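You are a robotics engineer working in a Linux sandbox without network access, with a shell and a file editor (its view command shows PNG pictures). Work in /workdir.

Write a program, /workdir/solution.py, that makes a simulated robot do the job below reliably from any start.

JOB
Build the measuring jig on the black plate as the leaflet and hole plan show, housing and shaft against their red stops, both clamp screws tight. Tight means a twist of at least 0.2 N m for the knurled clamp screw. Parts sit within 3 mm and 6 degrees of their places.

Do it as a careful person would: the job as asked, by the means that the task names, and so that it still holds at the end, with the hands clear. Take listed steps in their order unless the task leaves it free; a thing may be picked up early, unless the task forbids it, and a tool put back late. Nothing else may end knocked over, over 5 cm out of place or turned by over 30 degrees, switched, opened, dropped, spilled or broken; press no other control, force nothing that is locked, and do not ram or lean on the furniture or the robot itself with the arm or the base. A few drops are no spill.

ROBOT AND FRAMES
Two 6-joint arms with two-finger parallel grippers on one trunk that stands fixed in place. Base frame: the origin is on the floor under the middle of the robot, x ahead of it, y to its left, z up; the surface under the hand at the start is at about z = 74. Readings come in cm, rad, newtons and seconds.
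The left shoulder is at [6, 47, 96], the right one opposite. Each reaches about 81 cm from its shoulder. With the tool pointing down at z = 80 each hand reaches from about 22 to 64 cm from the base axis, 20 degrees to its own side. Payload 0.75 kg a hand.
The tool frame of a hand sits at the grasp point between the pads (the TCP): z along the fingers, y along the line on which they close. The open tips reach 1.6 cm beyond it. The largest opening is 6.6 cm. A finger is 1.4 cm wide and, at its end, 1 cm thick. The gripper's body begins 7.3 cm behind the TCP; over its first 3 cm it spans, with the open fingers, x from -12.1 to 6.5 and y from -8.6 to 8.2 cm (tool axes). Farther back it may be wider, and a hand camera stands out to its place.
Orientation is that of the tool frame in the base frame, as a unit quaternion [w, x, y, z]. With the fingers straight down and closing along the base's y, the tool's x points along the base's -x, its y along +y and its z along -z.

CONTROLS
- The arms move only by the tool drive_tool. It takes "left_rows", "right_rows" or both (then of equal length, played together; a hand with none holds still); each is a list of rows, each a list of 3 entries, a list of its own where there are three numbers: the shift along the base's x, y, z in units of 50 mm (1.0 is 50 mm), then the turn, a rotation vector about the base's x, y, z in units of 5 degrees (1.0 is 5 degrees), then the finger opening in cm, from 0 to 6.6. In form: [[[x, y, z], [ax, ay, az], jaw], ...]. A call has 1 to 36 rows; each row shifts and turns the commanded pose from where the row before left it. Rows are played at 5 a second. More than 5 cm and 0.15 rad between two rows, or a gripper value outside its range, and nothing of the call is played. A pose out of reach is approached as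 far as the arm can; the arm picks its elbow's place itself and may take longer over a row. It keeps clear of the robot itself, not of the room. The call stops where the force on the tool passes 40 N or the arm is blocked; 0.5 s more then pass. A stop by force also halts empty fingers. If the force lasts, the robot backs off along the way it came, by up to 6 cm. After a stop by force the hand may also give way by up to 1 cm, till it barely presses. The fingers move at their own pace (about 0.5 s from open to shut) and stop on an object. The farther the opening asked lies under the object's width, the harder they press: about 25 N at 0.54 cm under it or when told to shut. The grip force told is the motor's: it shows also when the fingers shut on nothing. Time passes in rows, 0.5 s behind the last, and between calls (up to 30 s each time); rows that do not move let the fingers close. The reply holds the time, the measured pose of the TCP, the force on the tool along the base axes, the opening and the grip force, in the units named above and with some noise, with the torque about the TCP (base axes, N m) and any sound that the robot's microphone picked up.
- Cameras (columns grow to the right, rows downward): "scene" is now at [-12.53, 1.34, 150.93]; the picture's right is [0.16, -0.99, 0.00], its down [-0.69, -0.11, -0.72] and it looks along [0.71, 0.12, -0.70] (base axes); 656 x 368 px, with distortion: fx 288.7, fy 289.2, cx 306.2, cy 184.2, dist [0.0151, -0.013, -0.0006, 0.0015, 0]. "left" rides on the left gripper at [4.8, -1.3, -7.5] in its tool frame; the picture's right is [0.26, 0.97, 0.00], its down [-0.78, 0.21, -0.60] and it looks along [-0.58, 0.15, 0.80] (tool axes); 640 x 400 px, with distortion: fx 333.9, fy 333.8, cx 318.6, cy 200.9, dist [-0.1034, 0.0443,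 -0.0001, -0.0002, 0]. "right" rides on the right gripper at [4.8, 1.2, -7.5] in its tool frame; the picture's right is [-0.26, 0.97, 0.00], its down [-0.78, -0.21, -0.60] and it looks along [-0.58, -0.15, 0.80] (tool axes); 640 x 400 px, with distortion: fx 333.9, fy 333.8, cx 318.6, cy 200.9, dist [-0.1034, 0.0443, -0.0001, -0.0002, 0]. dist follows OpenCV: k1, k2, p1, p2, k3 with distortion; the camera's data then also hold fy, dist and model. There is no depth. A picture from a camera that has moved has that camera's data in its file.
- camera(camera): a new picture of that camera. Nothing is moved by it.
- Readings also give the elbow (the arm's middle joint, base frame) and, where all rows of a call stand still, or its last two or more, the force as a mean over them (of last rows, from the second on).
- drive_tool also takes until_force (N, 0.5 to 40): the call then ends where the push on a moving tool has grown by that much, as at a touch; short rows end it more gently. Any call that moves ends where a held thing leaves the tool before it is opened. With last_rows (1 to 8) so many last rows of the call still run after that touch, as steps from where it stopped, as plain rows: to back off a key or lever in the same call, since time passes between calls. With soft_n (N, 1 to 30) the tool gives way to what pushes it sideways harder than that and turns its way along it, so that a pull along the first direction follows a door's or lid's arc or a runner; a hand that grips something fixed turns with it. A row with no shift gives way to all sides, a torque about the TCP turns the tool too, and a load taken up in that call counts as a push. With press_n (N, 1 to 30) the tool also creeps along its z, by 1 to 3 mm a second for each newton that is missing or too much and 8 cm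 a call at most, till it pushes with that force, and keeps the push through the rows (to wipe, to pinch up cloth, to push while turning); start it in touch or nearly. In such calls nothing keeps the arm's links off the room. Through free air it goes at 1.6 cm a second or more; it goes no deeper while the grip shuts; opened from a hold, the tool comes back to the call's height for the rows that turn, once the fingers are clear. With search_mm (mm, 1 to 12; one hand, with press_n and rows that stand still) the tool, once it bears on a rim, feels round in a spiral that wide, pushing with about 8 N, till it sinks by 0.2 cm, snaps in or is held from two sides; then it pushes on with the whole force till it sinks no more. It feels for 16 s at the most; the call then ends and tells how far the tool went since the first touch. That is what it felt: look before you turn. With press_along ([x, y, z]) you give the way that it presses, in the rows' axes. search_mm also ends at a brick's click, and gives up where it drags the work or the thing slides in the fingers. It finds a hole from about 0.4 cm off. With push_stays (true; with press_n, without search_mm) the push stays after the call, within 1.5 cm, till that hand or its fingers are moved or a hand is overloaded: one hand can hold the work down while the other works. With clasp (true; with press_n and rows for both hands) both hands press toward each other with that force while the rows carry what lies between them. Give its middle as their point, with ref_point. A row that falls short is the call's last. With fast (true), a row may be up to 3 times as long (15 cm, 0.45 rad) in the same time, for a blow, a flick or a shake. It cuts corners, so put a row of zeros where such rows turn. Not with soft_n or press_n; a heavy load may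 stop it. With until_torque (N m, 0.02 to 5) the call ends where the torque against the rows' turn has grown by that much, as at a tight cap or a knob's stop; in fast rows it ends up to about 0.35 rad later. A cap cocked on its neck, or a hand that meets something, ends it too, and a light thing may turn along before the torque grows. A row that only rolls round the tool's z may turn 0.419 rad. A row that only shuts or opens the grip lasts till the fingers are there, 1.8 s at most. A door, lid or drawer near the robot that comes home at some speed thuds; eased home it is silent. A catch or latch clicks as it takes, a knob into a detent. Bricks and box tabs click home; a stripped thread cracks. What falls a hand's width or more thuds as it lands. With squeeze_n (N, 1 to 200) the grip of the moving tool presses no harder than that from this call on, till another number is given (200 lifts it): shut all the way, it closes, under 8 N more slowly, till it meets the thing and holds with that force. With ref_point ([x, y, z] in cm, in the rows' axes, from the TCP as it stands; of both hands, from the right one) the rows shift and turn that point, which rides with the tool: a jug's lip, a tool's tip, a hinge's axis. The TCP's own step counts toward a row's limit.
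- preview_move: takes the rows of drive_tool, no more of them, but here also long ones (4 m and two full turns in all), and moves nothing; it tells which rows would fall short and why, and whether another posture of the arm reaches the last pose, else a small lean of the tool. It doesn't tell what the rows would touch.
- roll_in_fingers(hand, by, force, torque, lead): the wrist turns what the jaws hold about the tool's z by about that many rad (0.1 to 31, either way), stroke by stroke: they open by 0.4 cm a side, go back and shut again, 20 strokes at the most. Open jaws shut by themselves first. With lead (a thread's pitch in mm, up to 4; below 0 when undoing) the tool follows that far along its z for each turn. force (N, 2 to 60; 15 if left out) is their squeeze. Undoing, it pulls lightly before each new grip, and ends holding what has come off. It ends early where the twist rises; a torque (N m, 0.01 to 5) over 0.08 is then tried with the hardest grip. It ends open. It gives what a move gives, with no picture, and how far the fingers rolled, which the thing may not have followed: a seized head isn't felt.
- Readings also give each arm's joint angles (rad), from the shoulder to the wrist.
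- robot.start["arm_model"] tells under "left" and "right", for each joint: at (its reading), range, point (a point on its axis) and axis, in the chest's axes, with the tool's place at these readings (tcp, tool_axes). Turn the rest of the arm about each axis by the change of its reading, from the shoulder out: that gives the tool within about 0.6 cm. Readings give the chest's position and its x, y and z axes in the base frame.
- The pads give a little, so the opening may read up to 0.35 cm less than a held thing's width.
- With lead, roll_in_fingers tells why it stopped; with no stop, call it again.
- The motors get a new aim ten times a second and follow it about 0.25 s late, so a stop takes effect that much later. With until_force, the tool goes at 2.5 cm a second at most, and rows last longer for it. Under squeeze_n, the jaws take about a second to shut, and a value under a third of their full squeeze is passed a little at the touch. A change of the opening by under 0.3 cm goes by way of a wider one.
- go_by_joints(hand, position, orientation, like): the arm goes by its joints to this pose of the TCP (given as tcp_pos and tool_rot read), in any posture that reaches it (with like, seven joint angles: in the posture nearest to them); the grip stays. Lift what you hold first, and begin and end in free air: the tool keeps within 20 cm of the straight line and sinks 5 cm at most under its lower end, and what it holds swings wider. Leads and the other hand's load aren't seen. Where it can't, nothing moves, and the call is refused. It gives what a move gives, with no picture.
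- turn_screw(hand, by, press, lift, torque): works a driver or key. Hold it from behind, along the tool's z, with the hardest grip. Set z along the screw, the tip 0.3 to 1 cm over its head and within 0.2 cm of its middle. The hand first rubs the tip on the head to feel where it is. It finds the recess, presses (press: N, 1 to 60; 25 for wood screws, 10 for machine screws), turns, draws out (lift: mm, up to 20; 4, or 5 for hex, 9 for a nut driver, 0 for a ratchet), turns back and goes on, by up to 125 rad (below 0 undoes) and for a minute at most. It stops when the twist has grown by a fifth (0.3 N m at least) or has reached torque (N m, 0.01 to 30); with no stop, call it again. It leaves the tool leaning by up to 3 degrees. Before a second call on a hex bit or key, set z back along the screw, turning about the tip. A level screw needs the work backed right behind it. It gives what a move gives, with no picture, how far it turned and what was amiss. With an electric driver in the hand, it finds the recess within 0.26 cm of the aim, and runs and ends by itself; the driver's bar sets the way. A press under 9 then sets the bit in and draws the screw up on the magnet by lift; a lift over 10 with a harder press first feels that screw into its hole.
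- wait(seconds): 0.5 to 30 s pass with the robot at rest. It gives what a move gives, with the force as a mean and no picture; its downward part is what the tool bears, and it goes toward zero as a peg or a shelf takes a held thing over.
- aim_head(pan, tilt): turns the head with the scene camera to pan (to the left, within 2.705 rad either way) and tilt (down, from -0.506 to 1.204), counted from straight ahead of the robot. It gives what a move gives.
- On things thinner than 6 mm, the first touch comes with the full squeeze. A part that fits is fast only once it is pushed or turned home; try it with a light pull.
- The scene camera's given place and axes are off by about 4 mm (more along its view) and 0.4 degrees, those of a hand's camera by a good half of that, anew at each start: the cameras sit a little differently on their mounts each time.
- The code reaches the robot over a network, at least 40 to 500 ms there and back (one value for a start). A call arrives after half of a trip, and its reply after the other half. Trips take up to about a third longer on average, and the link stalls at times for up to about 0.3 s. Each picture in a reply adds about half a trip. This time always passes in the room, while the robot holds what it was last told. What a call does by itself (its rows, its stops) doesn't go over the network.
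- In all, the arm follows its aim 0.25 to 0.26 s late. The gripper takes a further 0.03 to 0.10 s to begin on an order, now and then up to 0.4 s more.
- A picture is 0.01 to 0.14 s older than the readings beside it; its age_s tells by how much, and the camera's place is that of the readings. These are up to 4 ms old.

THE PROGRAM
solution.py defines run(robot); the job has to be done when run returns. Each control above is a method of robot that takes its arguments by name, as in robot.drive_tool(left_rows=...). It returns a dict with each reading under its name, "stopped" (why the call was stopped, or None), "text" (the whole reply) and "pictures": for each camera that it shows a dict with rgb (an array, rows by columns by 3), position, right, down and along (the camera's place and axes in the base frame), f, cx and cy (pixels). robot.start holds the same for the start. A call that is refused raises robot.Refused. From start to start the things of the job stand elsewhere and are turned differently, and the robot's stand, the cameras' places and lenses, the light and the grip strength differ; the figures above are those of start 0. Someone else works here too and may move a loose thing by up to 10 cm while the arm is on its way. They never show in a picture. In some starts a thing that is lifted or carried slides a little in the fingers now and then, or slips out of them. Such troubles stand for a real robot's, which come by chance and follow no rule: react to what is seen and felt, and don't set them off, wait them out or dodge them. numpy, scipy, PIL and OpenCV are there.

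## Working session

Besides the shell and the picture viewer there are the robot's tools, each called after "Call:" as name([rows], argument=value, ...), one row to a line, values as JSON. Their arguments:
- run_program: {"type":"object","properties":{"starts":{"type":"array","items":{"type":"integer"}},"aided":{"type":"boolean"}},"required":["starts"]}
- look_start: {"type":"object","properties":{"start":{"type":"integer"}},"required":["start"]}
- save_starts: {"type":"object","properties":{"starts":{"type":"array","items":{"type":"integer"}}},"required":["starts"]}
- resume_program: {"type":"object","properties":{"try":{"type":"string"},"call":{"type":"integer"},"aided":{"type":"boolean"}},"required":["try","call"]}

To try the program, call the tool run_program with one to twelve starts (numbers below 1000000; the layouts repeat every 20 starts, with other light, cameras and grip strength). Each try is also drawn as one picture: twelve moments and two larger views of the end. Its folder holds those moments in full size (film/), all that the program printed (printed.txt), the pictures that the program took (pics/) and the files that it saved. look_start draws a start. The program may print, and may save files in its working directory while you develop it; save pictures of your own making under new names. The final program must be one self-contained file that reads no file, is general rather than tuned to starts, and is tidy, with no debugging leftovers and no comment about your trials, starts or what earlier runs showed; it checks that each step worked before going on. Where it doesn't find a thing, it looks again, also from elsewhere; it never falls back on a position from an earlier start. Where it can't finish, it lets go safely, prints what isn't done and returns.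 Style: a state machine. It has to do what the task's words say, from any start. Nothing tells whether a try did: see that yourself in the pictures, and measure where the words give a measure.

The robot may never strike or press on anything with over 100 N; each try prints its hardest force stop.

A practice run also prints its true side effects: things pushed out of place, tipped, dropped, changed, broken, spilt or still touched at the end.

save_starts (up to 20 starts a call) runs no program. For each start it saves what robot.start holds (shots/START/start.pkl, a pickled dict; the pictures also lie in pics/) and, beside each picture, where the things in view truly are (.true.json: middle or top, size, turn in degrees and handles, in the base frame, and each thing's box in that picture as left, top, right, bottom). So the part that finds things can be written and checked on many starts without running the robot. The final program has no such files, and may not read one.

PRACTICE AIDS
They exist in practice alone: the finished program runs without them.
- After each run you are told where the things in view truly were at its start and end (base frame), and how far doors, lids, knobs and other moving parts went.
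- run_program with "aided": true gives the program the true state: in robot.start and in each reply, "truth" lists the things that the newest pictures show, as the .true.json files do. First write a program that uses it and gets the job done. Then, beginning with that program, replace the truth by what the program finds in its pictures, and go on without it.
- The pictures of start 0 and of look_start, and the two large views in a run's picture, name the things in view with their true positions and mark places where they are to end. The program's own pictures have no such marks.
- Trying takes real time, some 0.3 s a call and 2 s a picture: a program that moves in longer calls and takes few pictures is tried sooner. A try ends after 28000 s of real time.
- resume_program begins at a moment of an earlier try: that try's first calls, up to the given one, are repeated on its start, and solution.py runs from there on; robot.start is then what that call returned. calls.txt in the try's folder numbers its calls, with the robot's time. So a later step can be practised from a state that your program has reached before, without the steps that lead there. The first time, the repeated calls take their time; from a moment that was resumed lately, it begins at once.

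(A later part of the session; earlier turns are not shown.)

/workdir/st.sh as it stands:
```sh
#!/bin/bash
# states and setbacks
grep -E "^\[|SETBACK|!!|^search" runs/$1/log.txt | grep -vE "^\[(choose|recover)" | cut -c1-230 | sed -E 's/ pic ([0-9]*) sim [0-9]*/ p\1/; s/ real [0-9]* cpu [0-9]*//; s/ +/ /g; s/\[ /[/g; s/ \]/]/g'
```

Call:
run_program(starts=[55,56,57,58,59,61,62,68,69,70,74,100])

```text
start 55: the program ran to its end; ended at 2641 s after 1543 calls; force stops 0; side effects: none; picture: runs/024_start55/film.png
truly, at the start (base frame, cm): blue rest post middle [32.9, 24.9, 75.6], turned 112.0 degrees; blue rest post middle [27.7, 14.0, 75.6], turned -23.0 degrees; blue rest post middle [32.0, 2.6, 75.6], turned -1.0 degrees; red stop pin middle [37.6, 35.0, 77.7], turned -90.0 degrees; red stop pin middle [43.2, 29.6, 77.7], turned -82.0 degrees; red stop pin middle [48.8, 40.4, 77.7], turned -74.0 degrees; red stop pin middle [54.4, 35.0, 77.7], turned -66.0 degrees; green heel post middle [28.7, 17.8, 76.5], turned -77.0 degrees; green heel post middle [61.3, 32.9, 76.5], turned -118.0 degrees; steel vee block middle [31.2, 47.0, 76.1], turned -85.0 degrees; steel vee block middle [46.1, 49.3, 76.1], turned 103.0 degrees; white reference ball middle [29.9, 51.6, 77.3], turned -138.0 degrees; aluminium bearing housing middle [36.3, -20.4, 75.4], turned 32.0 degrees; brass shaft middle [47.4, -39.2, 75.2], turned -13.0 degrees; yellow clamp strap middle [48.3, -25.2, 74.5], turned -7.0 degrees; yellow clamp strap middle [64.0, -34.0, 74.5], turned 5.0 degrees
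truly, at the end (base frame, cm): blue rest post middle [46.0, 8.0, 76.4], turned -124.0 degrees; red stop pin middle [52.1, -7.0, 77.6], turned 50.0 degrees; red stop pin middle [46.0, 14.0, 77.6], turned 123.0 degrees; red stop pin middle [52.0, 5.0, 77.6], turned 33.0 degrees; red stop pin middle [52.0, 11.0, 77.6], turned 46.0 degrees; green heel post middle [40.0, 8.0, 77.3], turned -56.0 degrees; green heel post middle [49.0, -1.0, 77.3], turned -120.0 degrees; steel vee block middle [43.0, -7.0, 76.9], turned 90.0 degrees; steel vee block middle [49.0, -7.0, 76.9], turned 90.0 degrees; white reference ball middle [40.0, 17.0, 78.1], turned 96.0 degrees; aluminium bearing housing middle [48.1, 8.1, 79.4], turned -90.0 degrees; brass shaft middle [46.5, -7.0, 79.0], turned 90.0 degrees; yellow clamp strap middle [48.9, 2.0, 79.7], turned -90.0 degrees; yellow clamp strap middle [43.0, 8.0, 79.7], turned 180.0 degrees; knurled clamp screw middle [43.0, 8.0, 78.8], turned -88.0 degrees; knurled clamp screw middle [49.0, 2.0, 78.8], turned -29.0 degrees
Setback: the clamp screw is not where it was
Setback: the left arm was stopped: stopped in row 2 (left hand): the held thing left the tool; the commanded pose is now the measured one
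The jig is built.

start 56: the program ran to its end; ended at 2270 s after 1272 calls; force stops 0; side effects: none; picture: runs/024_start56/film.png
truly, at the start (base frame, cm): blue rest post middle [53.4, 36.9, 75.6], turned 141.0 degrees; blue rest post middle [48.8, 13.0, 75.6], turned 77.0 degrees; blue rest post middle [39.8, 47.2, 75.6], turned -53.0 degrees; red stop pin middle [27.6, 35.0, 77.7], turned -90.0 degrees; red stop pin middle [33.2, 29.6, 77.7], turned -82.0 degrees; red stop pin middle [38.8, 40.4, 77.7], turned -74.0 degrees; red stop pin middle [44.4, 35.0, 77.7], turned -66.0 degrees; green heel post middle [24.8, 12.0, 76.5], turned -98.0 degrees; green heel post middle [23.6, 16.5, 76.5], turned -83.0 degrees; steel vee block middle [52.3, 19.8, 76.1], turned -85.0 degrees; steel vee block middle [21.7, 34.9, 76.1], turned -150.0 degrees; white reference ball middle [23.5, 49.0, 77.3], turned 102.0 degrees; aluminium bearing housing middle [23.7, -27.9, 75.4], turned -54.0 degrees; brass shaft middle [42.9, -43.6, 75.2], turned -56.0 degrees; yellow clamp strap middle [55.1, -12.2, 74.5], turned 131.0 degrees; yellow clamp strap middle [35.7, -18.6, 74.5], turned -131.0 degrees
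truly, at the end (base frame, cm): red stop pin middle [42.0, -7.0, 77.6], turned 72.0 degrees; red stop pin middle [36.0, 14.1, 77.6], turned -174.0 degrees; red stop pin middle [42.1, 5.0, 77.6], turned 90.0 degrees; red stop pin middle [42.0, 11.0, 77.6], turned 146.0 degrees; green heel post middle [30.0, 8.0, 77.3], turned -100.0 degrees; green heel post middle [39.0, -1.0, 77.3], turned 57.0 degrees; steel vee block middle [39.0, -7.0, 76.9], turned -90.0 degrees; steel vee block middle [33.0, -7.0, 76.9], turned -90.0 degrees; white reference ball middle [30.0, 17.0, 78.1], turned -18.0 degrees; aluminium bearing housing middle [38.2, 8.2, 79.4], turned -90.0 degrees; brass shaft middle [36.5, -7.0, 79.0], turned 90.0 degrees; yellow clamp strap middle [33.0, 8.0, 79.7], turned -180.0 degrees; yellow clamp strap middle [39.0, 2.0, 79.7], turned -89.0 degrees; knurled clamp screw middle [33.0, 8.0, 78.8], turned 134.0 degrees; knurled clamp screw middle [39.0, 2.0, 78.8], turned 33.0 degrees; leaflet middle [70.3, 34.0, 87.3], turned -98.0 degrees
The jig is built.

start 57: the program ran to its end; ended at 2297 s after 1445 calls; force stops 0; side effects: none; picture: runs/024_start57/film.png
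truly, at the start (base frame, cm): blue rest post middle [42.4, 54.8, 75.6], turned 54.0 degrees; blue rest post middle [59.3, 13.2, 75.6], turned 179.0 degrees; blue rest post middle [25.3, 15.0, 75.6], turned -171.0 degrees; red stop pin middle [32.6, 40.0, 77.7], turned -90.0 degrees; red stop pin middle [38.2, 34.6, 77.7], turned -82.0 degrees; red stop pin middle [43.8, 45.4, 77.7], turned -74.0 degrees; red stop pin middle [49.4, 40.0, 77.7], turned -66.0 degrees; green heel post middle [26.5, 28.8, 76.5], turned -26.0 degrees; green heel post middle [55.2, 7.5, 76.5], turned -174.0 degrees; steel vee block middle [36.2, 53.9, 76.1], turned 97.0 degrees; steel vee block middle [26.1, 54.5, 76.1], turned 117.0 degrees; white reference ball middle [25.0, 46.3, 77.3], turned 95.0 degrees; aluminium bearing housing middle [29.0, -17.5, 75.4], turned -63.0 degrees; brass shaft middle [38.1, -39.6, 75.2], turned -104.0 degrees; yellow clamp strap middle [63.1, -6.6, 74.5], turned -105.0 degrees; yellow clamp strap middle [45.1, -19.6, 74.5], turned 82.0 degrees
truly, at the end (base frame, cm): red stop pin middle [41.0, 19.1, 77.6], turned -168.0 degrees; red stop pin middle [47.0, 10.0, 77.6], turned 78.0 degrees; red stop pin middle [47.0, 16.0, 77.6], turned 21.0 degrees; green heel post middle [44.0, 4.0, 77.3], turned -169.0 degrees; green heel post middle [35.0, 13.0, 77.3], turned -42.0 degrees; steel vee block middle [38.0, -2.0, 76.9], turned -90.0 degrees; steel vee block middle [44.0, -2.0, 76.9], turned -90.0 degrees; white reference ball middle [35.0, 22.0, 78.1], turned -4.0 degrees; aluminium bearing housing middle [43.1, 13.1, 79.4], turned -90.0 degrees; brass shaft middle [41.5, -2.0, 79.0], turned -90.0 degrees; yellow clamp strap middle [38.0, 13.0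, 79.7], turned 179.0 degrees; yellow clamp strap middle [43.9, 7.0, 79.7], turned -90.0 degrees; knurled clamp screw middle [44.0, 7.0, 78.8], turned -11.0 degrees; knurled clamp screw middle [38.0, 13.0, 78.8], turned 101.0 degrees; leaflet middle [63.4, 42.5, 87.3], turned -95.0 degrees
Setback: the right arm was stopped: stopped in row 10 (right hand): the held thing left the tool; the commanded pose is now the measured one
The jig is built.

start 58: the program ran to its end; ended at 2553 s after 1643 calls; force stops 0; side effects: none; picture: runs/024_start58/film.png
truly, at the start (base frame, cm): blue rest post middle [60.4, 29.4, 74.9], turned 92.0 degrees; blue rest post middle [51.6, 25.6, 75.3], turned -125.0 degrees; blue rest post middle [63.0, 18.1, 75.6], turned -120.0 degrees; red stop pin middle [37.6, 35.0, 77.7], turned -90.0 degrees; red stop pin middle [43.2, 29.6, 77.7], turned -82.0 degrees; red stop pin middle [48.8, 40.4, 77.7], turned -74.0 degrees; red stop pin middle [54.4, 35.0, 77.7], turned -66.0 degrees; green heel post middle [62.0, 8.9, 76.5], turned 114.0 degrees; green heel post middle [36.2, 23.0, 76.5], turned 66.0 degrees; steel vee block middle [47.2, 24.8, 75.6], turned 91.0 degrees; steel vee block middle [64.2, 45.4, 76.1], turned -22.0 degrees; white reference ball middle [31.8, 14.3, 77.3], turned -49.0 degrees; aluminium bearing housing middle [32.4, -22.2, 75.4], turned 100.0 degrees; brass shaft middle [52.7, -40.5, 75.2], turned 111.0 degrees; yellow clamp strap middle [31.9, -9.0, 74.5], turned 22.0 degrees; yellow clamp strap middle [44.7, -28.1, 74.5], turned 19.0 degrees
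truly, at the end (base frame, cm): blue rest post middle [49.0, 11.0, 76.4], turned -111.0 degrees; red stop pin middle [52.1, 5.0, 77.6], turned 24.0 degrees; red stop pin middle [52.1, -7.0, 77.6], turned 84.0 degrees; red stop pin middle [46.0, 14.1, 77.6], turned -14.0 degrees; red stop pin middle [52.1, 11.0, 77.6], turned -73.0 degrees; green heel post middle [40.0, 8.0, 77.3], turned -146.0 degrees; green heel post middle [49.0, -1.0, 77.3], turned 170.0 degrees; steel vee block middle [43.0, -7.0, 76.9], turned -90.0 degrees; steel vee block middle [49.0, -7.0, 76.9], turned -90.0 degrees; white reference ball middle [40.0, 17.0, 78.1], turned -125.0 degrees; aluminium bearing housing middle [48.2, 8.1, 79.4], turned -90.0 degrees; brass shaft middle [46.5, -7.0, 79.0], turned -90.0 degrees; yellow clamp strap middle [43.0, 8.0, 79.7], turned 180.0 degrees; yellow clamp strap middle [48.9, 2.0, 79.7], turned -91.0 degrees; knurled clamp screw middle [49.0, 2.0, 78.8], turned -48.0 degrees; knurled clamp screw middle [43.0, 8.0, 78.8], turned -159.0 degrees
Setback: the rest post is not where it was
The jig is built.

start 59: the program ran to its end; ended at 3140 s after 1713 calls; force stops 0; side effects: none; picture: runs/024_start59/film.png
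truly, at the start (base frame, cm): blue rest post middle [37.6, 4.8, 75.6], turned 115.0 degrees; blue rest post middle [48.9, 43.6, 75.6], turned -165.0 degrees; blue rest post middle [34.8, 24.7, 75.6], turned -155.0 degrees; red stop pin middle [42.6, 30.0, 77.7], turned -90.0 degrees; red stop pin middle [48.2, 24.6, 77.7], turned -82.0 degrees; red stop pin middle [53.8, 35.4, 77.7], turned -74.0 degrees; red stop pin middle [59.4, 30.0, 77.7], turned -66.0 degrees; green heel post middle [66.8, 21.4, 76.5], turned -165.0 degrees; green heel post middle [38.6, 40.3, 76.5], turned 16.0 degrees; steel vee block middle [66.5, 43.0, 76.1], turned 98.0 degrees; steel vee block middle [33.8, 15.1, 76.1], turned -70.0 degrees; white reference ball middle [66.9, 8.0, 77.3], turned 25.0 degrees; aluminium bearing housing middle [39.7, -29.4, 75.4], turned 90.0 degrees; brass shaft middle [55.6, -45.0, 75.2], turned -135.0 degrees; yellow clamp strap middle [64.4, -8.8, 74.5], turned -26.0 degrees; yellow clamp strap middle [51.0, -29.6, 74.5], turned 148.0 degrees
truly, at the end (base frame, cm): blue rest post middle [51.0, 3.0, 76.4], turned 167.0 degrees; red stop pin middle [57.1, 6.0, 77.6], turned 101.0 degrees; red stop pin middle [57.1, 0.0, 77.6], turned 34.0 degrees; red stop pin middle [51.0, 9.1, 77.6], turned -50.0 degrees; red stop pin middle [57.1, -12.0, 77.6], turned -24.0 degrees; green heel post middle [45.0, 3.0, 77.3], turned -110.0 degrees; green heel post middle [54.0, -6.0, 77.3], turned 101.0 degrees; steel vee block middle [48.0, -12.0, 76.9], turned 90.0 degrees; steel vee block middle [54.0, -12.0, 76.9], turned -90.0 degrees; white reference ball middle [45.0, 12.0, 78.1], turned -56.0 degrees; aluminium bearing housing middle [53.2, 3.1, 79.4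], turned -90.0 degrees; brass shaft middle [51.5, -12.0, 79.0], turned 90.0 degrees; yellow clamp strap middle [48.0, 3.0, 79.7], turned -179.0 degrees; yellow clamp strap middle [53.9, -3.0, 79.7], turned -90.0 degrees; knurled clamp screw middle [54.0, -3.0, 78.8], turned 130.0 degrees; knurled clamp screw middle [48.0, 3.0, 78.8], turned 153.0 degrees
Setback: the clamp screw is not where it was
Setback: the housing is not well seated at the rests
The jig is built.

start 61: the program ran to its end; ended at 2841 s after 1620 calls; force stops 0; side effects: none; picture: runs/024_start61/film.png
truly, at the start (base frame, cm): blue rest post middle [60.6, 19.9, 75.6], turned 148.0 degrees; blue rest post middle [59.5, 26.8, 75.6], turned -171.0 degrees; blue rest post middle [31.5, 16.8, 75.6], turned -78.0 degrees; red stop pin middle [37.6, 35.0, 77.7], turned -90.0 degrees; red stop pin middle [43.2, 29.6, 77.7], turned -82.0 degrees; red stop pin middle [48.8, 40.4, 77.7], turned -74.0 degrees; red stop pin middle [54.4, 35.0, 77.7], turned -66.0 degrees; green heel post middle [28.6, 23.7, 76.5], turned -26.0 degrees; green heel post middle [34.8, 49.9, 76.5], turned 123.0 degrees; steel vee block middle [32.1, 13.0, 76.1], turned 17.0 degrees; steel vee block middle [58.4, 2.5, 75.4], turned -145.0 degrees; white reference ball middle [31.8, 39.7, 77.3], turned -37.0 degrees; aluminium bearing housing middle [33.8, -19.3, 75.4], turned -73.0 degrees; brass shaft middle [38.0, -34.5, 75.2], turned 119.0 degrees; yellow clamp strap middle [32.6, 5.9, 74.5], turned 140.0 degrees; yellow clamp strap middle [59.1, 7.9, 74.5], turned -117.0 degrees
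truly, at the end (base frame, cm): blue rest post middle [46.0, 8.0, 76.4], turned -13.0 degrees; red stop pin middle [52.0, 5.0, 77.6], turned 87.0 degrees; red stop pin middle [52.0, -7.0, 77.6], turned 95.0 degrees; red stop pin middle [46.0, 14.0, 77.6], turned 143.0 degrees; red stop pin middle [52.0, 11.0, 77.6], turned 116.0 degrees; green heel post middle [49.0, -1.0, 77.3], turned 99.0 degrees; green heel post middle [40.0, 8.0, 77.3], turned -161.0 degrees; steel vee block middle [49.0, -7.0, 76.9], turned -90.0 degrees; steel vee block middle [43.0, -7.0, 76.9], turned -90.0 degrees; white reference ball middle [40.0, 17.0, 78.1], turned -139.0 degrees; aluminium bearing housing middle [48.1, 8.0, 79.4], turned -90.0 degrees; brass shaft middle [46.4, -7.0, 79.0], turned -90.0 degrees; yellow clamp strap middle [43.0, 8.0, 79.7], turned 180.0 degrees; yellow clamp strap middle [48.9, 2.0, 79.7], turned -89.0 degrees; knurled clamp screw middle [43.0, 8.0, 78.8], turned -159.0 degrees; knurled clamp screw middle [49.0, 2.0, 78.8], turned -2.0 degrees
Setback: the rest post is not where it was
Setback: the left arm was stopped: stopped in row 7 (left hand): the arm was blocked; the commanded pose is now the measured one
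Setback: the left arm was stopped: stopped in row 8 (left hand): the arm was blocked; the commanded pose is now the measured one
Setback: the left arm was stopped: stopped in row 2 (left hand): the held thing left the tool; the commanded pose is now the measured one
The jig is built.

start 62: the program ran to its end; ended at 2323 s after 1353 calls; force stops 0; side effects: none; picture: runs/024_start62/film.png
truly, at the start (base frame, cm): blue rest post middle [57.8, 41.9, 75.6], turned -165.0 degrees; blue rest post middle [53.9, 34.2, 75.3], turned -13.0 degrees; blue rest post middle [39.5, 4.8, 75.6], turned -10.0 degrees; red stop pin middle [47.6, 25.0, 77.7], turned -90.0 degrees; red stop pin middle [53.2, 19.6, 77.7], turned -82.0 degrees; red stop pin middle [58.8, 30.4, 77.7], turned -74.0 degrees; red stop pin middle [64.4, 25.0, 77.7], turned -66.0 degrees; green heel post middle [63.2, 37.2, 76.5], turned -120.0 degrees; green heel post middle [43.3, 9.7, 76.5], turned -175.0 degrees; steel vee block middle [42.4, 25.7, 76.1], turned -40.0 degrees; steel vee block middle [66.9, 13.3, 74.7], turned 17.0 degrees; white reference ball middle [49.8, 40.5, 77.3], turned -137.0 degrees; aluminium bearing housing middle [45.6, -29.1, 75.4], turned 22.0 degrees; brass shaft middle [51.0, -51.0, 75.2], turned -97.0 degrees; yellow clamp strap middle [72.4, -47.0, 74.5], turned 103.0 degrees; yellow clamp strap middle [41.5, -16.8, 74.5], turned -41.0 degrees
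truly, at the end (base frame, cm): blue rest post middle [56.0, -2.0, 76.4], turned -42.0 degrees; red stop pin middle [62.0, -17.0, 77.6], turned 68.0 degrees; red stop pin middle [62.0, 1.0, 77.6], turned -44.0 degrees; red stop pin middle [56.0, 4.0, 77.6], turned -16.0 degrees; red stop pin middle [62.1, -5.0, 77.6], turned -109.0 degrees; green heel post middle [50.0, -2.0, 77.3], turned -125.0 degrees; green heel post middle [59.0, -11.0, 77.3], turned 139.0 degrees; steel vee block middle [59.0, -17.0, 76.9], turned 90.0 degrees; steel vee block middle [53.0, -17.0, 76.9], turned 90.0 degrees; white reference ball middle [50.0, 7.0, 78.1], turned 99.0 degrees; aluminium bearing housing middle [58.2, -1.9, 79.4], turned -88.0 degrees; brass shaft middle [56.4, -17.0, 79.0], turned 90.0 degrees; yellow clamp strap middle [48.4, -26.4, 74.9], turned 67.0 degrees; yellow clamp strap middle [59.0, -8.0, 79.7], turned -90.0 degrees; knurled clamp screw middle [58.6, -35.6, 74.9], turned -31.0 degrees; knurled clamp screw middle [68.9, -38.6, 75.1], turned 71.0 degrees
Setback: the right arm was stopped: stopped in row 2 (right hand): the held thing left the tool; the commanded pose is now the measured one
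Setback: the fingers have no proper hold of the strap
Setback: no way to bring a strap to D4
Setback: no way to bring a strap to D4
Setback: no way to bring a strap to D4
Setback: no way to bring a strap to D4
Setback: no way to bring a strap to D4
Setback: no way to bring a strap to D4
Setback: no way to bring a strap to D4
Setback: no way to bring a strap to D4
Setback: no way to bring a strap to D4
Not done: strap at D4; clamp screw at B6; clamp screw at D4

start 68: the program ran to its end; ended at 2792 s after 1585 calls; force stops 0; side effects: none; picture: runs/024_start68/film.png
truly, at the start (base frame, cm): blue rest post middle [62.7, 28.0, 75.6], turned 132.0 degrees; blue rest post middle [31.1, 43.7, 75.6], turned 9.0 degrees; blue rest post middle [29.7, 12.3, 75.6], turned 79.0 degrees; red stop pin middle [37.6, 35.0, 77.7], turned -90.0 degrees; red stop pin middle [43.2, 29.6, 77.7], turned -82.0 degrees; red stop pin middle [48.8, 40.4, 77.7], turned -74.0 degrees; red stop pin middle [54.4, 35.0, 77.7], turned -66.0 degrees; green heel post middle [58.2, 44.2, 76.5], turned -116.0 degrees; green heel post middle [30.9, 16.7, 76.5], turned -98.0 degrees; steel vee block middle [48.9, 20.7, 76.7], turned -151.0 degrees; steel vee block middle [58.0, 18.8, 76.1], turned 121.0 degrees; white reference ball middle [32.1, 28.9, 77.3], turned -94.0 degrees; aluminium bearing housing middle [43.7, -22.4, 75.4], turned 116.0 degrees; brass shaft middle [55.8, -33.4, 75.2], turned 40.0 degrees; yellow clamp strap middle [63.1, 13.4, 74.5], turned 94.0 degrees; yellow clamp strap middle [32.3, -10.1, 74.5], turned 139.0 degrees
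truly, at the end (base frame, cm): blue rest post middle [46.0, 8.0, 76.4], turned 101.0 degrees; blue rest post middle [49.0, 5.0, 76.4], turned 152.0 degrees; blue rest post middle [49.0, 11.0, 76.4], turned -55.0 degrees; red stop pin middle [52.0, 11.0, 77.6], turned 101.0 degrees; red stop pin middle [52.0, -7.0, 77.6], turned 94.0 degrees; red stop pin middle [52.0, 5.0, 77.6], turned 137.0 degrees; red stop pin middle [46.0, 14.0, 77.6], turned 109.0 degrees; green heel post middle [49.0, -1.0, 77.3], turned -49.0 degrees; green heel post middle [40.0, 8.0, 77.3], turned -83.0 degrees; steel vee block middle [49.0, -7.0, 76.9], turned 90.0 degrees; steel vee block middle [43.0, -7.0, 76.9], turned 90.0 degrees; white reference ball middle [40.0, 17.0, 78.1], turned -149.0 degrees; aluminium bearing housing middle [43.7, -22.4, 75.4], turned 116.0 degrees; brass shaft middle [69.6, -35.8, 75.2], turned -178.0 degrees; yellow clamp strap middle [32.4, 53.7, 74.5], turned 21.0 degrees; yellow clamp strap middle [32.3, -10.1, 74.5], turned 139.0 degrees
Setback: the strap has slid too far in the fingers
Setback: the fingers have no proper hold of the shaft
Setback: not found: shaft
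Setback: not found: shaft
Setback: not found: shaft
Setback: not found: shaft
Setback: not found: shaft
Setback: not found: shaft
Setback: not found: shaft
Setback: not found: shaft
Setback: not found: shaft
Not done: shaft at the vees; housing at the rests; strap at B6; strap at D4; clamp screw at B6; clamp screw at D4

start 69: the program ran to its end; ended at 3012 s after 1521 calls; force stops 0; side effects: none; picture: runs/024_start69/film.png
truly, at the start (base frame, cm): blue rest post middle [69.3, 47.5, 75.6], turned -122.0 degrees; blue rest post middle [63.6, 43.5, 75.6], turned -128.0 degrees; blue rest post middle [48.1, 49.7, 75.6], turned -89.0 degrees; red stop pin middle [37.6, 35.0, 77.7], turned -90.0 degrees; red stop pin middle [43.2, 29.6, 77.7], turned -82.0 degrees; red stop pin middle [48.8, 40.4, 77.7], turned -74.0 degrees; red stop pin middle [54.4, 35.0, 77.7], turned -66.0 degrees; green heel post middle [61.5, 16.0, 76.5], turned -91.0 degrees; green heel post middle [34.9, 46.1, 76.5], turned -71.0 degrees; steel vee block middle [65.0, 31.1, 76.1], turned -17.0 degrees; steel vee block middle [31.3, 41.7, 76.1], turned -120.0 degrees; white reference ball middle [55.7, 49.1, 77.3], turned 135.0 degrees; aluminium bearing housing middle [39.6, -24.6, 75.4], turned -16.0 degrees; brass shaft middle [47.0, -34.1, 75.6], turned -90.0 degrees; yellow clamp strap middle [37.5, -41.4, 74.5], turned -59.0 degrees; yellow clamp strap middle [65.6, -26.1, 74.5], turned -10.0 degrees
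truly, at the end (base frame, cm): blue rest post middle [49.0, 11.0, 76.4], turned 92.0 degrees; red stop pin middle [52.0, 11.0, 77.6], turned 110.0 degrees; red stop pin middle [52.1, -7.0, 77.6], turned 80.0 degrees; red stop pin middle [52.0, 5.0, 77.6], turned 45.0 degrees; red stop pin middle [46.0, 14.1, 77.6], turned 139.0 degrees; green heel post middle [40.0, 8.0, 77.3], turned 145.0 degrees; green heel post middle [49.0, -1.0, 77.3], turned 11.0 degrees; steel vee block middle [43.0, -7.0, 76.9], turned -90.0 degrees; steel vee block middle [49.0, -7.0, 76.9], turned -90.0 degrees; white reference ball middle [40.0, 17.0, 78.1], turned 19.0 degrees; aluminium bearing housing middle [48.1, 8.1, 79.4], turned -90.0 degrees; brass shaft middle [46.5, -7.0, 79.0], turned 90.0 degrees; yellow clamp strap middle [48.9, 2.0, 79.7], turned -90.0 degrees; yellow clamp strap middle [43.0, 8.0, 79.7], turned 179.0 degrees; knurled clamp screw middle [43.0, 8.0, 78.8], turned 21.0 degrees; knurled clamp screw middle [49.0, 2.0, 78.8], turned -4.0 degrees
Setback: the right arm was stopped: out of reach
Setback: the strap is not where it was
The jig is built.

start 70: the program ran to its end; ended at 3265 s after 2083 calls; force stops 0; side effects: none; picture: runs/024_start70/film.png
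truly, at the start (base frame, cm): blue rest post middle [39.3, 2.9, 75.6], turned 46.0 degrees; blue rest post middle [43.2, 3.5, 75.6], turned 103.0 degrees; blue rest post middle [38.4, 16.9, 75.6], turned -147.0 degrees; red stop pin middle [47.6, 30.0, 77.7], turned -90.0 degrees; red stop pin middle [53.2, 24.6, 77.7], turned -82.0 degrees; red stop pin middle [58.8, 35.4, 77.7], turned -74.0 degrees; red stop pin middle [64.4, 30.0, 77.7], turned -66.0 degrees; green heel post middle [46.6, -6.3, 76.5], turned -159.0 degrees; green heel post middle [41.8, 12.2, 76.5], turned -101.0 degrees; steel vee block middle [68.7, 12.4, 76.1], turned -98.0 degrees; steel vee block middle [68.2, 28.5, 76.1], turned 33.0 degrees; white reference ball middle [52.4, 20.0, 74.9], turned -89.0 degrees; aluminium bearing housing middle [45.5, -29.9, 75.4], turned 43.0 degrees; brass shaft middle [63.1, -50.5, 75.2], turned -74.0 degrees; yellow clamp strap middle [42.3, -12.5, 74.5], turned 88.0 degrees; yellow clamp strap middle [43.8, -43.7, 74.5], turned 40.0 degrees
truly, at the end (base frame, cm): red stop pin middle [62.0, 6.0, 77.6], turned 124.0 degrees; red stop pin middle [56.0, 9.1, 77.6], turned 114.0 degrees; red stop pin middle [62.1, 0.0, 77.6], turned -172.0 degrees; red stop pin middle [62.0, -12.0, 77.6], turned -54.0 degrees; green heel post middle [59.0, -6.0, 77.3], turned -82.0 degrees; green heel post middle [50.0, 3.0, 77.3], turned 147.0 degrees; steel vee block middle [53.0, -12.0, 76.9], turned 90.0 degrees; steel vee block middle [59.0, -12.0, 76.9], turned -90.0 degrees; white reference ball middle [50.0, 12.0, 78.1], turned 65.0 degrees; aluminium bearing housing middle [58.2, 3.1, 79.4], turned -90.0 degrees; brass shaft middle [56.4, -12.0, 79.0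], turned -90.0 degrees; yellow clamp strap middle [53.0, 3.1, 79.7], turned 180.0 degrees; yellow clamp strap middle [58.9, -3.0, 79.7], turned -88.0 degrees; knurled clamp screw middle [59.0, -3.0, 78.8], turned -27.0 degrees; knurled clamp screw middle [53.0, 3.0, 78.8], turned -133.0 degrees
Setback: the fingers do not get to the vee block
Setback: the shaft is not well seated at the vees
Setback: the housing is not well seated at the rests
The stop pin has to be put right.
The jig is built.

start 74: the program ran to its end; ended at 2639 s after 1678 calls; force stops 0; side effects: none; picture: runs/024_start74/film.png
truly, at the start (base frame, cm): blue rest post middle [35.6, 19.3, 75.6], turned -36.0 degrees; blue rest post middle [30.6, 33.1, 75.6], turned 168.0 degrees; blue rest post middle [28.9, 25.9, 75.6], turned 6.0 degrees; red stop pin middle [37.6, 35.0, 77.7], turned -90.0 degrees; red stop pin middle [43.2, 29.6, 77.7], turned -82.0 degrees; red stop pin middle [48.8, 40.4, 77.7], turned -74.0 degrees; red stop pin middle [54.4, 35.0, 77.7], turned -66.0 degrees; green heel post middle [47.5, 20.8, 77.1], turned -126.0 degrees; green heel post middle [29.6, 5.3, 76.5], turned 79.0 degrees; steel vee block middle [63.1, 35.2, 76.1], turned 82.0 degrees; steel vee block middle [61.4, 25.5, 76.1], turned -21.0 degrees; white reference ball middle [48.1, 53.7, 77.3], turned 124.0 degrees; aluminium bearing housing middle [37.5, -24.3, 75.4], turned 76.0 degrees; brass shaft middle [62.0, -35.7, 75.2], turned 159.0 degrees; yellow clamp strap middle [50.3, -19.8, 74.5], turned -145.0 degrees; yellow clamp strap middle [58.2, 1.1, 74.5], turned -78.0 degrees
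truly, at the end (base frame, cm): red stop pin middle [52.1, -7.0, 77.6], turned 99.0 degrees; red stop pin middle [46.0, 14.0, 77.6], turned -58.0 degrees; red stop pin middle [52.0, 5.0, 77.6], turned 119.0 degrees; red stop pin middle [52.0, 11.0, 77.6], turned 52.0 degrees; green heel post middle [40.0, 8.0, 77.3], turned -72.0 degrees; green heel post middle [49.0, -1.0, 77.3], turned 77.0 degrees; steel vee block middle [49.0, -7.0, 76.9], turned -90.0 degrees; steel vee block middle [43.0, -7.0, 76.9], turned -90.0 degrees; white reference ball middle [40.0, 17.0, 78.1], turned 141.0 degrees; aluminium bearing housing middle [48.1, 8.0, 79.4], turned -91.0 degrees; brass shaft middle [46.5, -7.0, 79.0], turned 90.0 degrees; yellow clamp strap middle [48.9, 2.0, 79.7], turned -89.0 degrees; yellow clamp strap middle [43.0, 8.0, 79.7], turned 178.0 degrees; knurled clamp screw middle [49.0, 2.0, 78.8], turned -57.0 degrees; knurled clamp screw middle [43.0, 8.0, 78.8], turned 3.0 degrees
Setback: the clamp screw is not where it was
Setback: the rest post is not where it was
Setback: the rest post is not where it was
Setback: the shaft is not well seated at the vees
The jig is built.

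start 100: the program ran to its end; ended at 2453 s after 1509 calls; force stops 0; side effects: none; picture: runs/024_start100/film.png
truly, at the start (base frame, cm): blue rest post middle [29.5, 18.0, 75.6], turned -149.0 degrees; blue rest post middle [34.1, 18.3, 75.6], turned 170.0 degrees; blue rest post middle [32.1, 22.2, 75.6], turned 133.0 degrees; red stop pin middle [37.6, 35.0, 77.7], turned -90.0 degrees; red stop pin middle [43.2, 29.6, 77.7], turned -82.0 degrees; red stop pin middle [48.8, 40.4, 77.7], turned -74.0 degrees; red stop pin middle [54.4, 35.0, 77.7], turned -66.0 degrees; green heel post middle [34.0, 3.1, 76.5], turned -118.0 degrees; green heel post middle [40.2, 22.7, 76.5], turned 110.0 degrees; steel vee block middle [55.0, 50.4, 76.1], turned 138.0 degrees; steel vee block middle [62.9, 25.6, 76.1], turned -178.0 degrees; white reference ball middle [31.1, 12.5, 77.3], turned -119.0 degrees; aluminium bearing housing middle [40.8, -23.0, 75.4], turned -153.0 degrees; brass shaft middle [49.9, -38.1, 75.2], turned -57.0 degrees; yellow clamp strap middle [33.0, -35.6, 74.5], turned -77.0 degrees; yellow clamp strap middle [52.5, -14.1, 74.5], turned 19.0 degrees
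truly, at the end (base frame, cm): red stop pin middle [52.0, 11.0, 77.6], turned 120.0 degrees; red stop pin middle [52.0, 5.0, 77.6], turned 124.0 degrees; red stop pin middle [46.0, 14.0, 77.6], turned -36.0 degrees; green heel post middle [49.0, -1.0, 77.3], turned -101.0 degrees; green heel post middle [40.0, 8.0, 77.3], turned 99.0 degrees; steel vee block middle [49.0, -7.0, 76.9], turned -90.0 degrees; steel vee block middle [43.0, -7.0, 76.9], turned 90.0 degrees; white reference ball middle [40.0, 17.0, 78.1], turned -70.0 degrees; aluminium bearing housing middle [48.1, 8.0, 79.4], turned -90.0 degrees; brass shaft middle [46.4, -7.0, 79.0], turned 90.0 degrees; yellow clamp strap middle [49.0, 2.0, 79.7], turned -91.0 degrees; yellow clamp strap middle [43.0, 8.1, 79.7], turned -180.0 degrees; knurled clamp screw middle [43.0, 8.0, 78.8], turned -24.0 degrees; knurled clamp screw middle [49.0, 2.0, 78.8], turned -29.0 degrees
Setback: the shaft is not well seated at the vees
Setback: the strap has shifted
The jig is built.
```

```bash
cd /workdir; ./st.sh 024_start68 | tail -42
```

```text
search 0 3 ['shaft'] [[2.0, -4.0]]
search 1 6 ['shaft'] [[-3.0, 4.0], [2.0, -4.0]]
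search 2 9 ['shaft'] [[-3.0, 3.0], [3.0, -3.0]]
search 3 12 ['shaft'] [[3.0, -3.0], [-3.0, 3.0]]
search 4 15 ['shaft'] [[3.0, -3.0], [-3.0, 3.0]]
search 5 18 ['shaft'] [[-3.0, 3.0], [3.0, -3.0]]
SETBACK not found: shaft 
[search] call 1182 p218 
search 0 3 ['shaft'] [[-2.0, 4.0]]
search 1 6 ['shaft'] [[2.0, -2.0], [-4.0, 4.0]]
search 2 9 ['shaft'] [[-4.0, 4.0], [2.0, -2.0]]
search 3 12 ['shaft'] [[-3.0, 4.0], [3.0, -2.0]]
search 4 15 ['shaft'] [[3.0, -2.0], [-3.0, 4.0]]
search 5 18 ['shaft'] [[3.0, -2.0]]
SETBACK not found: shaft 
[search] call 1281 p242 
search 0 3 ['shaft'] []
search 1 6 ['shaft'] [[-2.0, 4.0]]
search 2 9 ['shaft'] [[-4.0, 4.0], [2.0, -2.0]]
search 3 12 ['shaft'] [[-3.0, 4.0], [2.0, -3.0]]
search 4 15 ['shaft'] [[-3.0, 4.0], [3.0, -2.0]]
search 5 18 ['shaft'] [[-3.0, 4.0], [3.0, -2.0]]
SETBACK not found: shaft 
[search] call 1381 p266 
search 0 3 ['shaft'] [[-4.0, 4.0], [2.0, -2.0]]
search 1 6 ['shaft'] [[2.0, -2.0], [-3.0, 4.0]]
search 2 9 ['shaft'] [[3.0, -2.0], [-3.0, 4.0]]
search 3 12 ['shaft'] [[2.0, -2.0], [-3.0, 4.0]]
search 4 15 ['shaft'] [[2.0, -2.0]]
search 5 18 ['shaft'] [[2.0, -3.0]]
SETBACK not found: shaft 
[search] call 1481 p290 
search 0 3 ['shaft'] [[2.0, -3.0], [-4.0, 3.0]]
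search 1 6 ['shaft'] [[3.0, -2.0], [-3.0, 3.0]]
search 2 9 ['shaft'] [[-3.0, 3.0], [3.0, -2.0]]
search 3 12 ['shaft'] [[3.0, -3.0], [-3.0, 3.0]]
search 4 15 ['shaft'] [[-3.0, 3.0], [3.0, -3.0]]
search 5 18 ['shaft'] [[-3.0, 3.0], [3.0, -3.0]]
SETBACK not found: shaft 
[give_up] call 1583 p314 
[withdraw] call 1583 p314 
[report] call 1585 p314 
```

```bash
cd /workdir; ./st.sh 024_start62 | tail -48
```

```text
[search] call 1169 p190 
search 0 2 [] []
[sweep] call 1178 p192 strap [-7.62 -21.59 -1.18] [2.33 -1.15 0.]
[search] call 1187 p192 
search 0 2 [] []
[sweep] call 1196 p194 strap [-6.21 -22.29 -1.07] [-2.33 1.15 0.]
[search] call 1204 p194 
search 0 2 [] []
[sweep] call 1213 p196 strap [-7.66 -21.53 -1.2] [-2.33 1.16 0.]
[search] call 1221 p196 
search 0 2 [] []
[sweep] call 1230 p198 strap [-9.07 -20.8 -1.18] [-2.35 1.11 0.]
[search] call 1238 p198 
search 0 2 [] []
[sweep] call 1247 p200 strap [-10.6 -20.19 -1.15] [2.38 -1.05 0.]
[search] call 1256 p200 
search 0 2 [] []
[sweep] call 1266 p202 strap [-9.11 -20.83 -1.16] [2.42 -0.95 0.]
[search] call 1274 p202 
search 0 2 [] []
SETBACK no way to bring a strap to D4 
[search] call 1283 p204 
search 0 2 [] []
SETBACK no way to bring a strap to D4 
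[search] call 1291 p206 
search 0 2 [] []
SETBACK no way to bring a strap to D4 
[search] call 1299 p208 
search 0 2 [] []
SETBACK no way to bring a strap to D4 
[search] call 1307 p210 
search 0 2 [] []
SETBACK no way to bring a strap to D4 
[search] call 1315 p212 
search 0 2 [] []
SETBACK no way to bring a strap to D4 
[search] call 1323 p214 
search 0 2 [] []
SETBACK no way to bring a strap to D4 
[search] call 1331 p216 
search 0 2 [] []
SETBACK no way to bring a strap to D4 
[search] call 1341 p218 
search 0 2 [] []
SETBACK no way to bring a strap to D4 
[give_up] call 1351 p220 
[withdraw] call 1351 p220 
[report] call 1353 p220 
```

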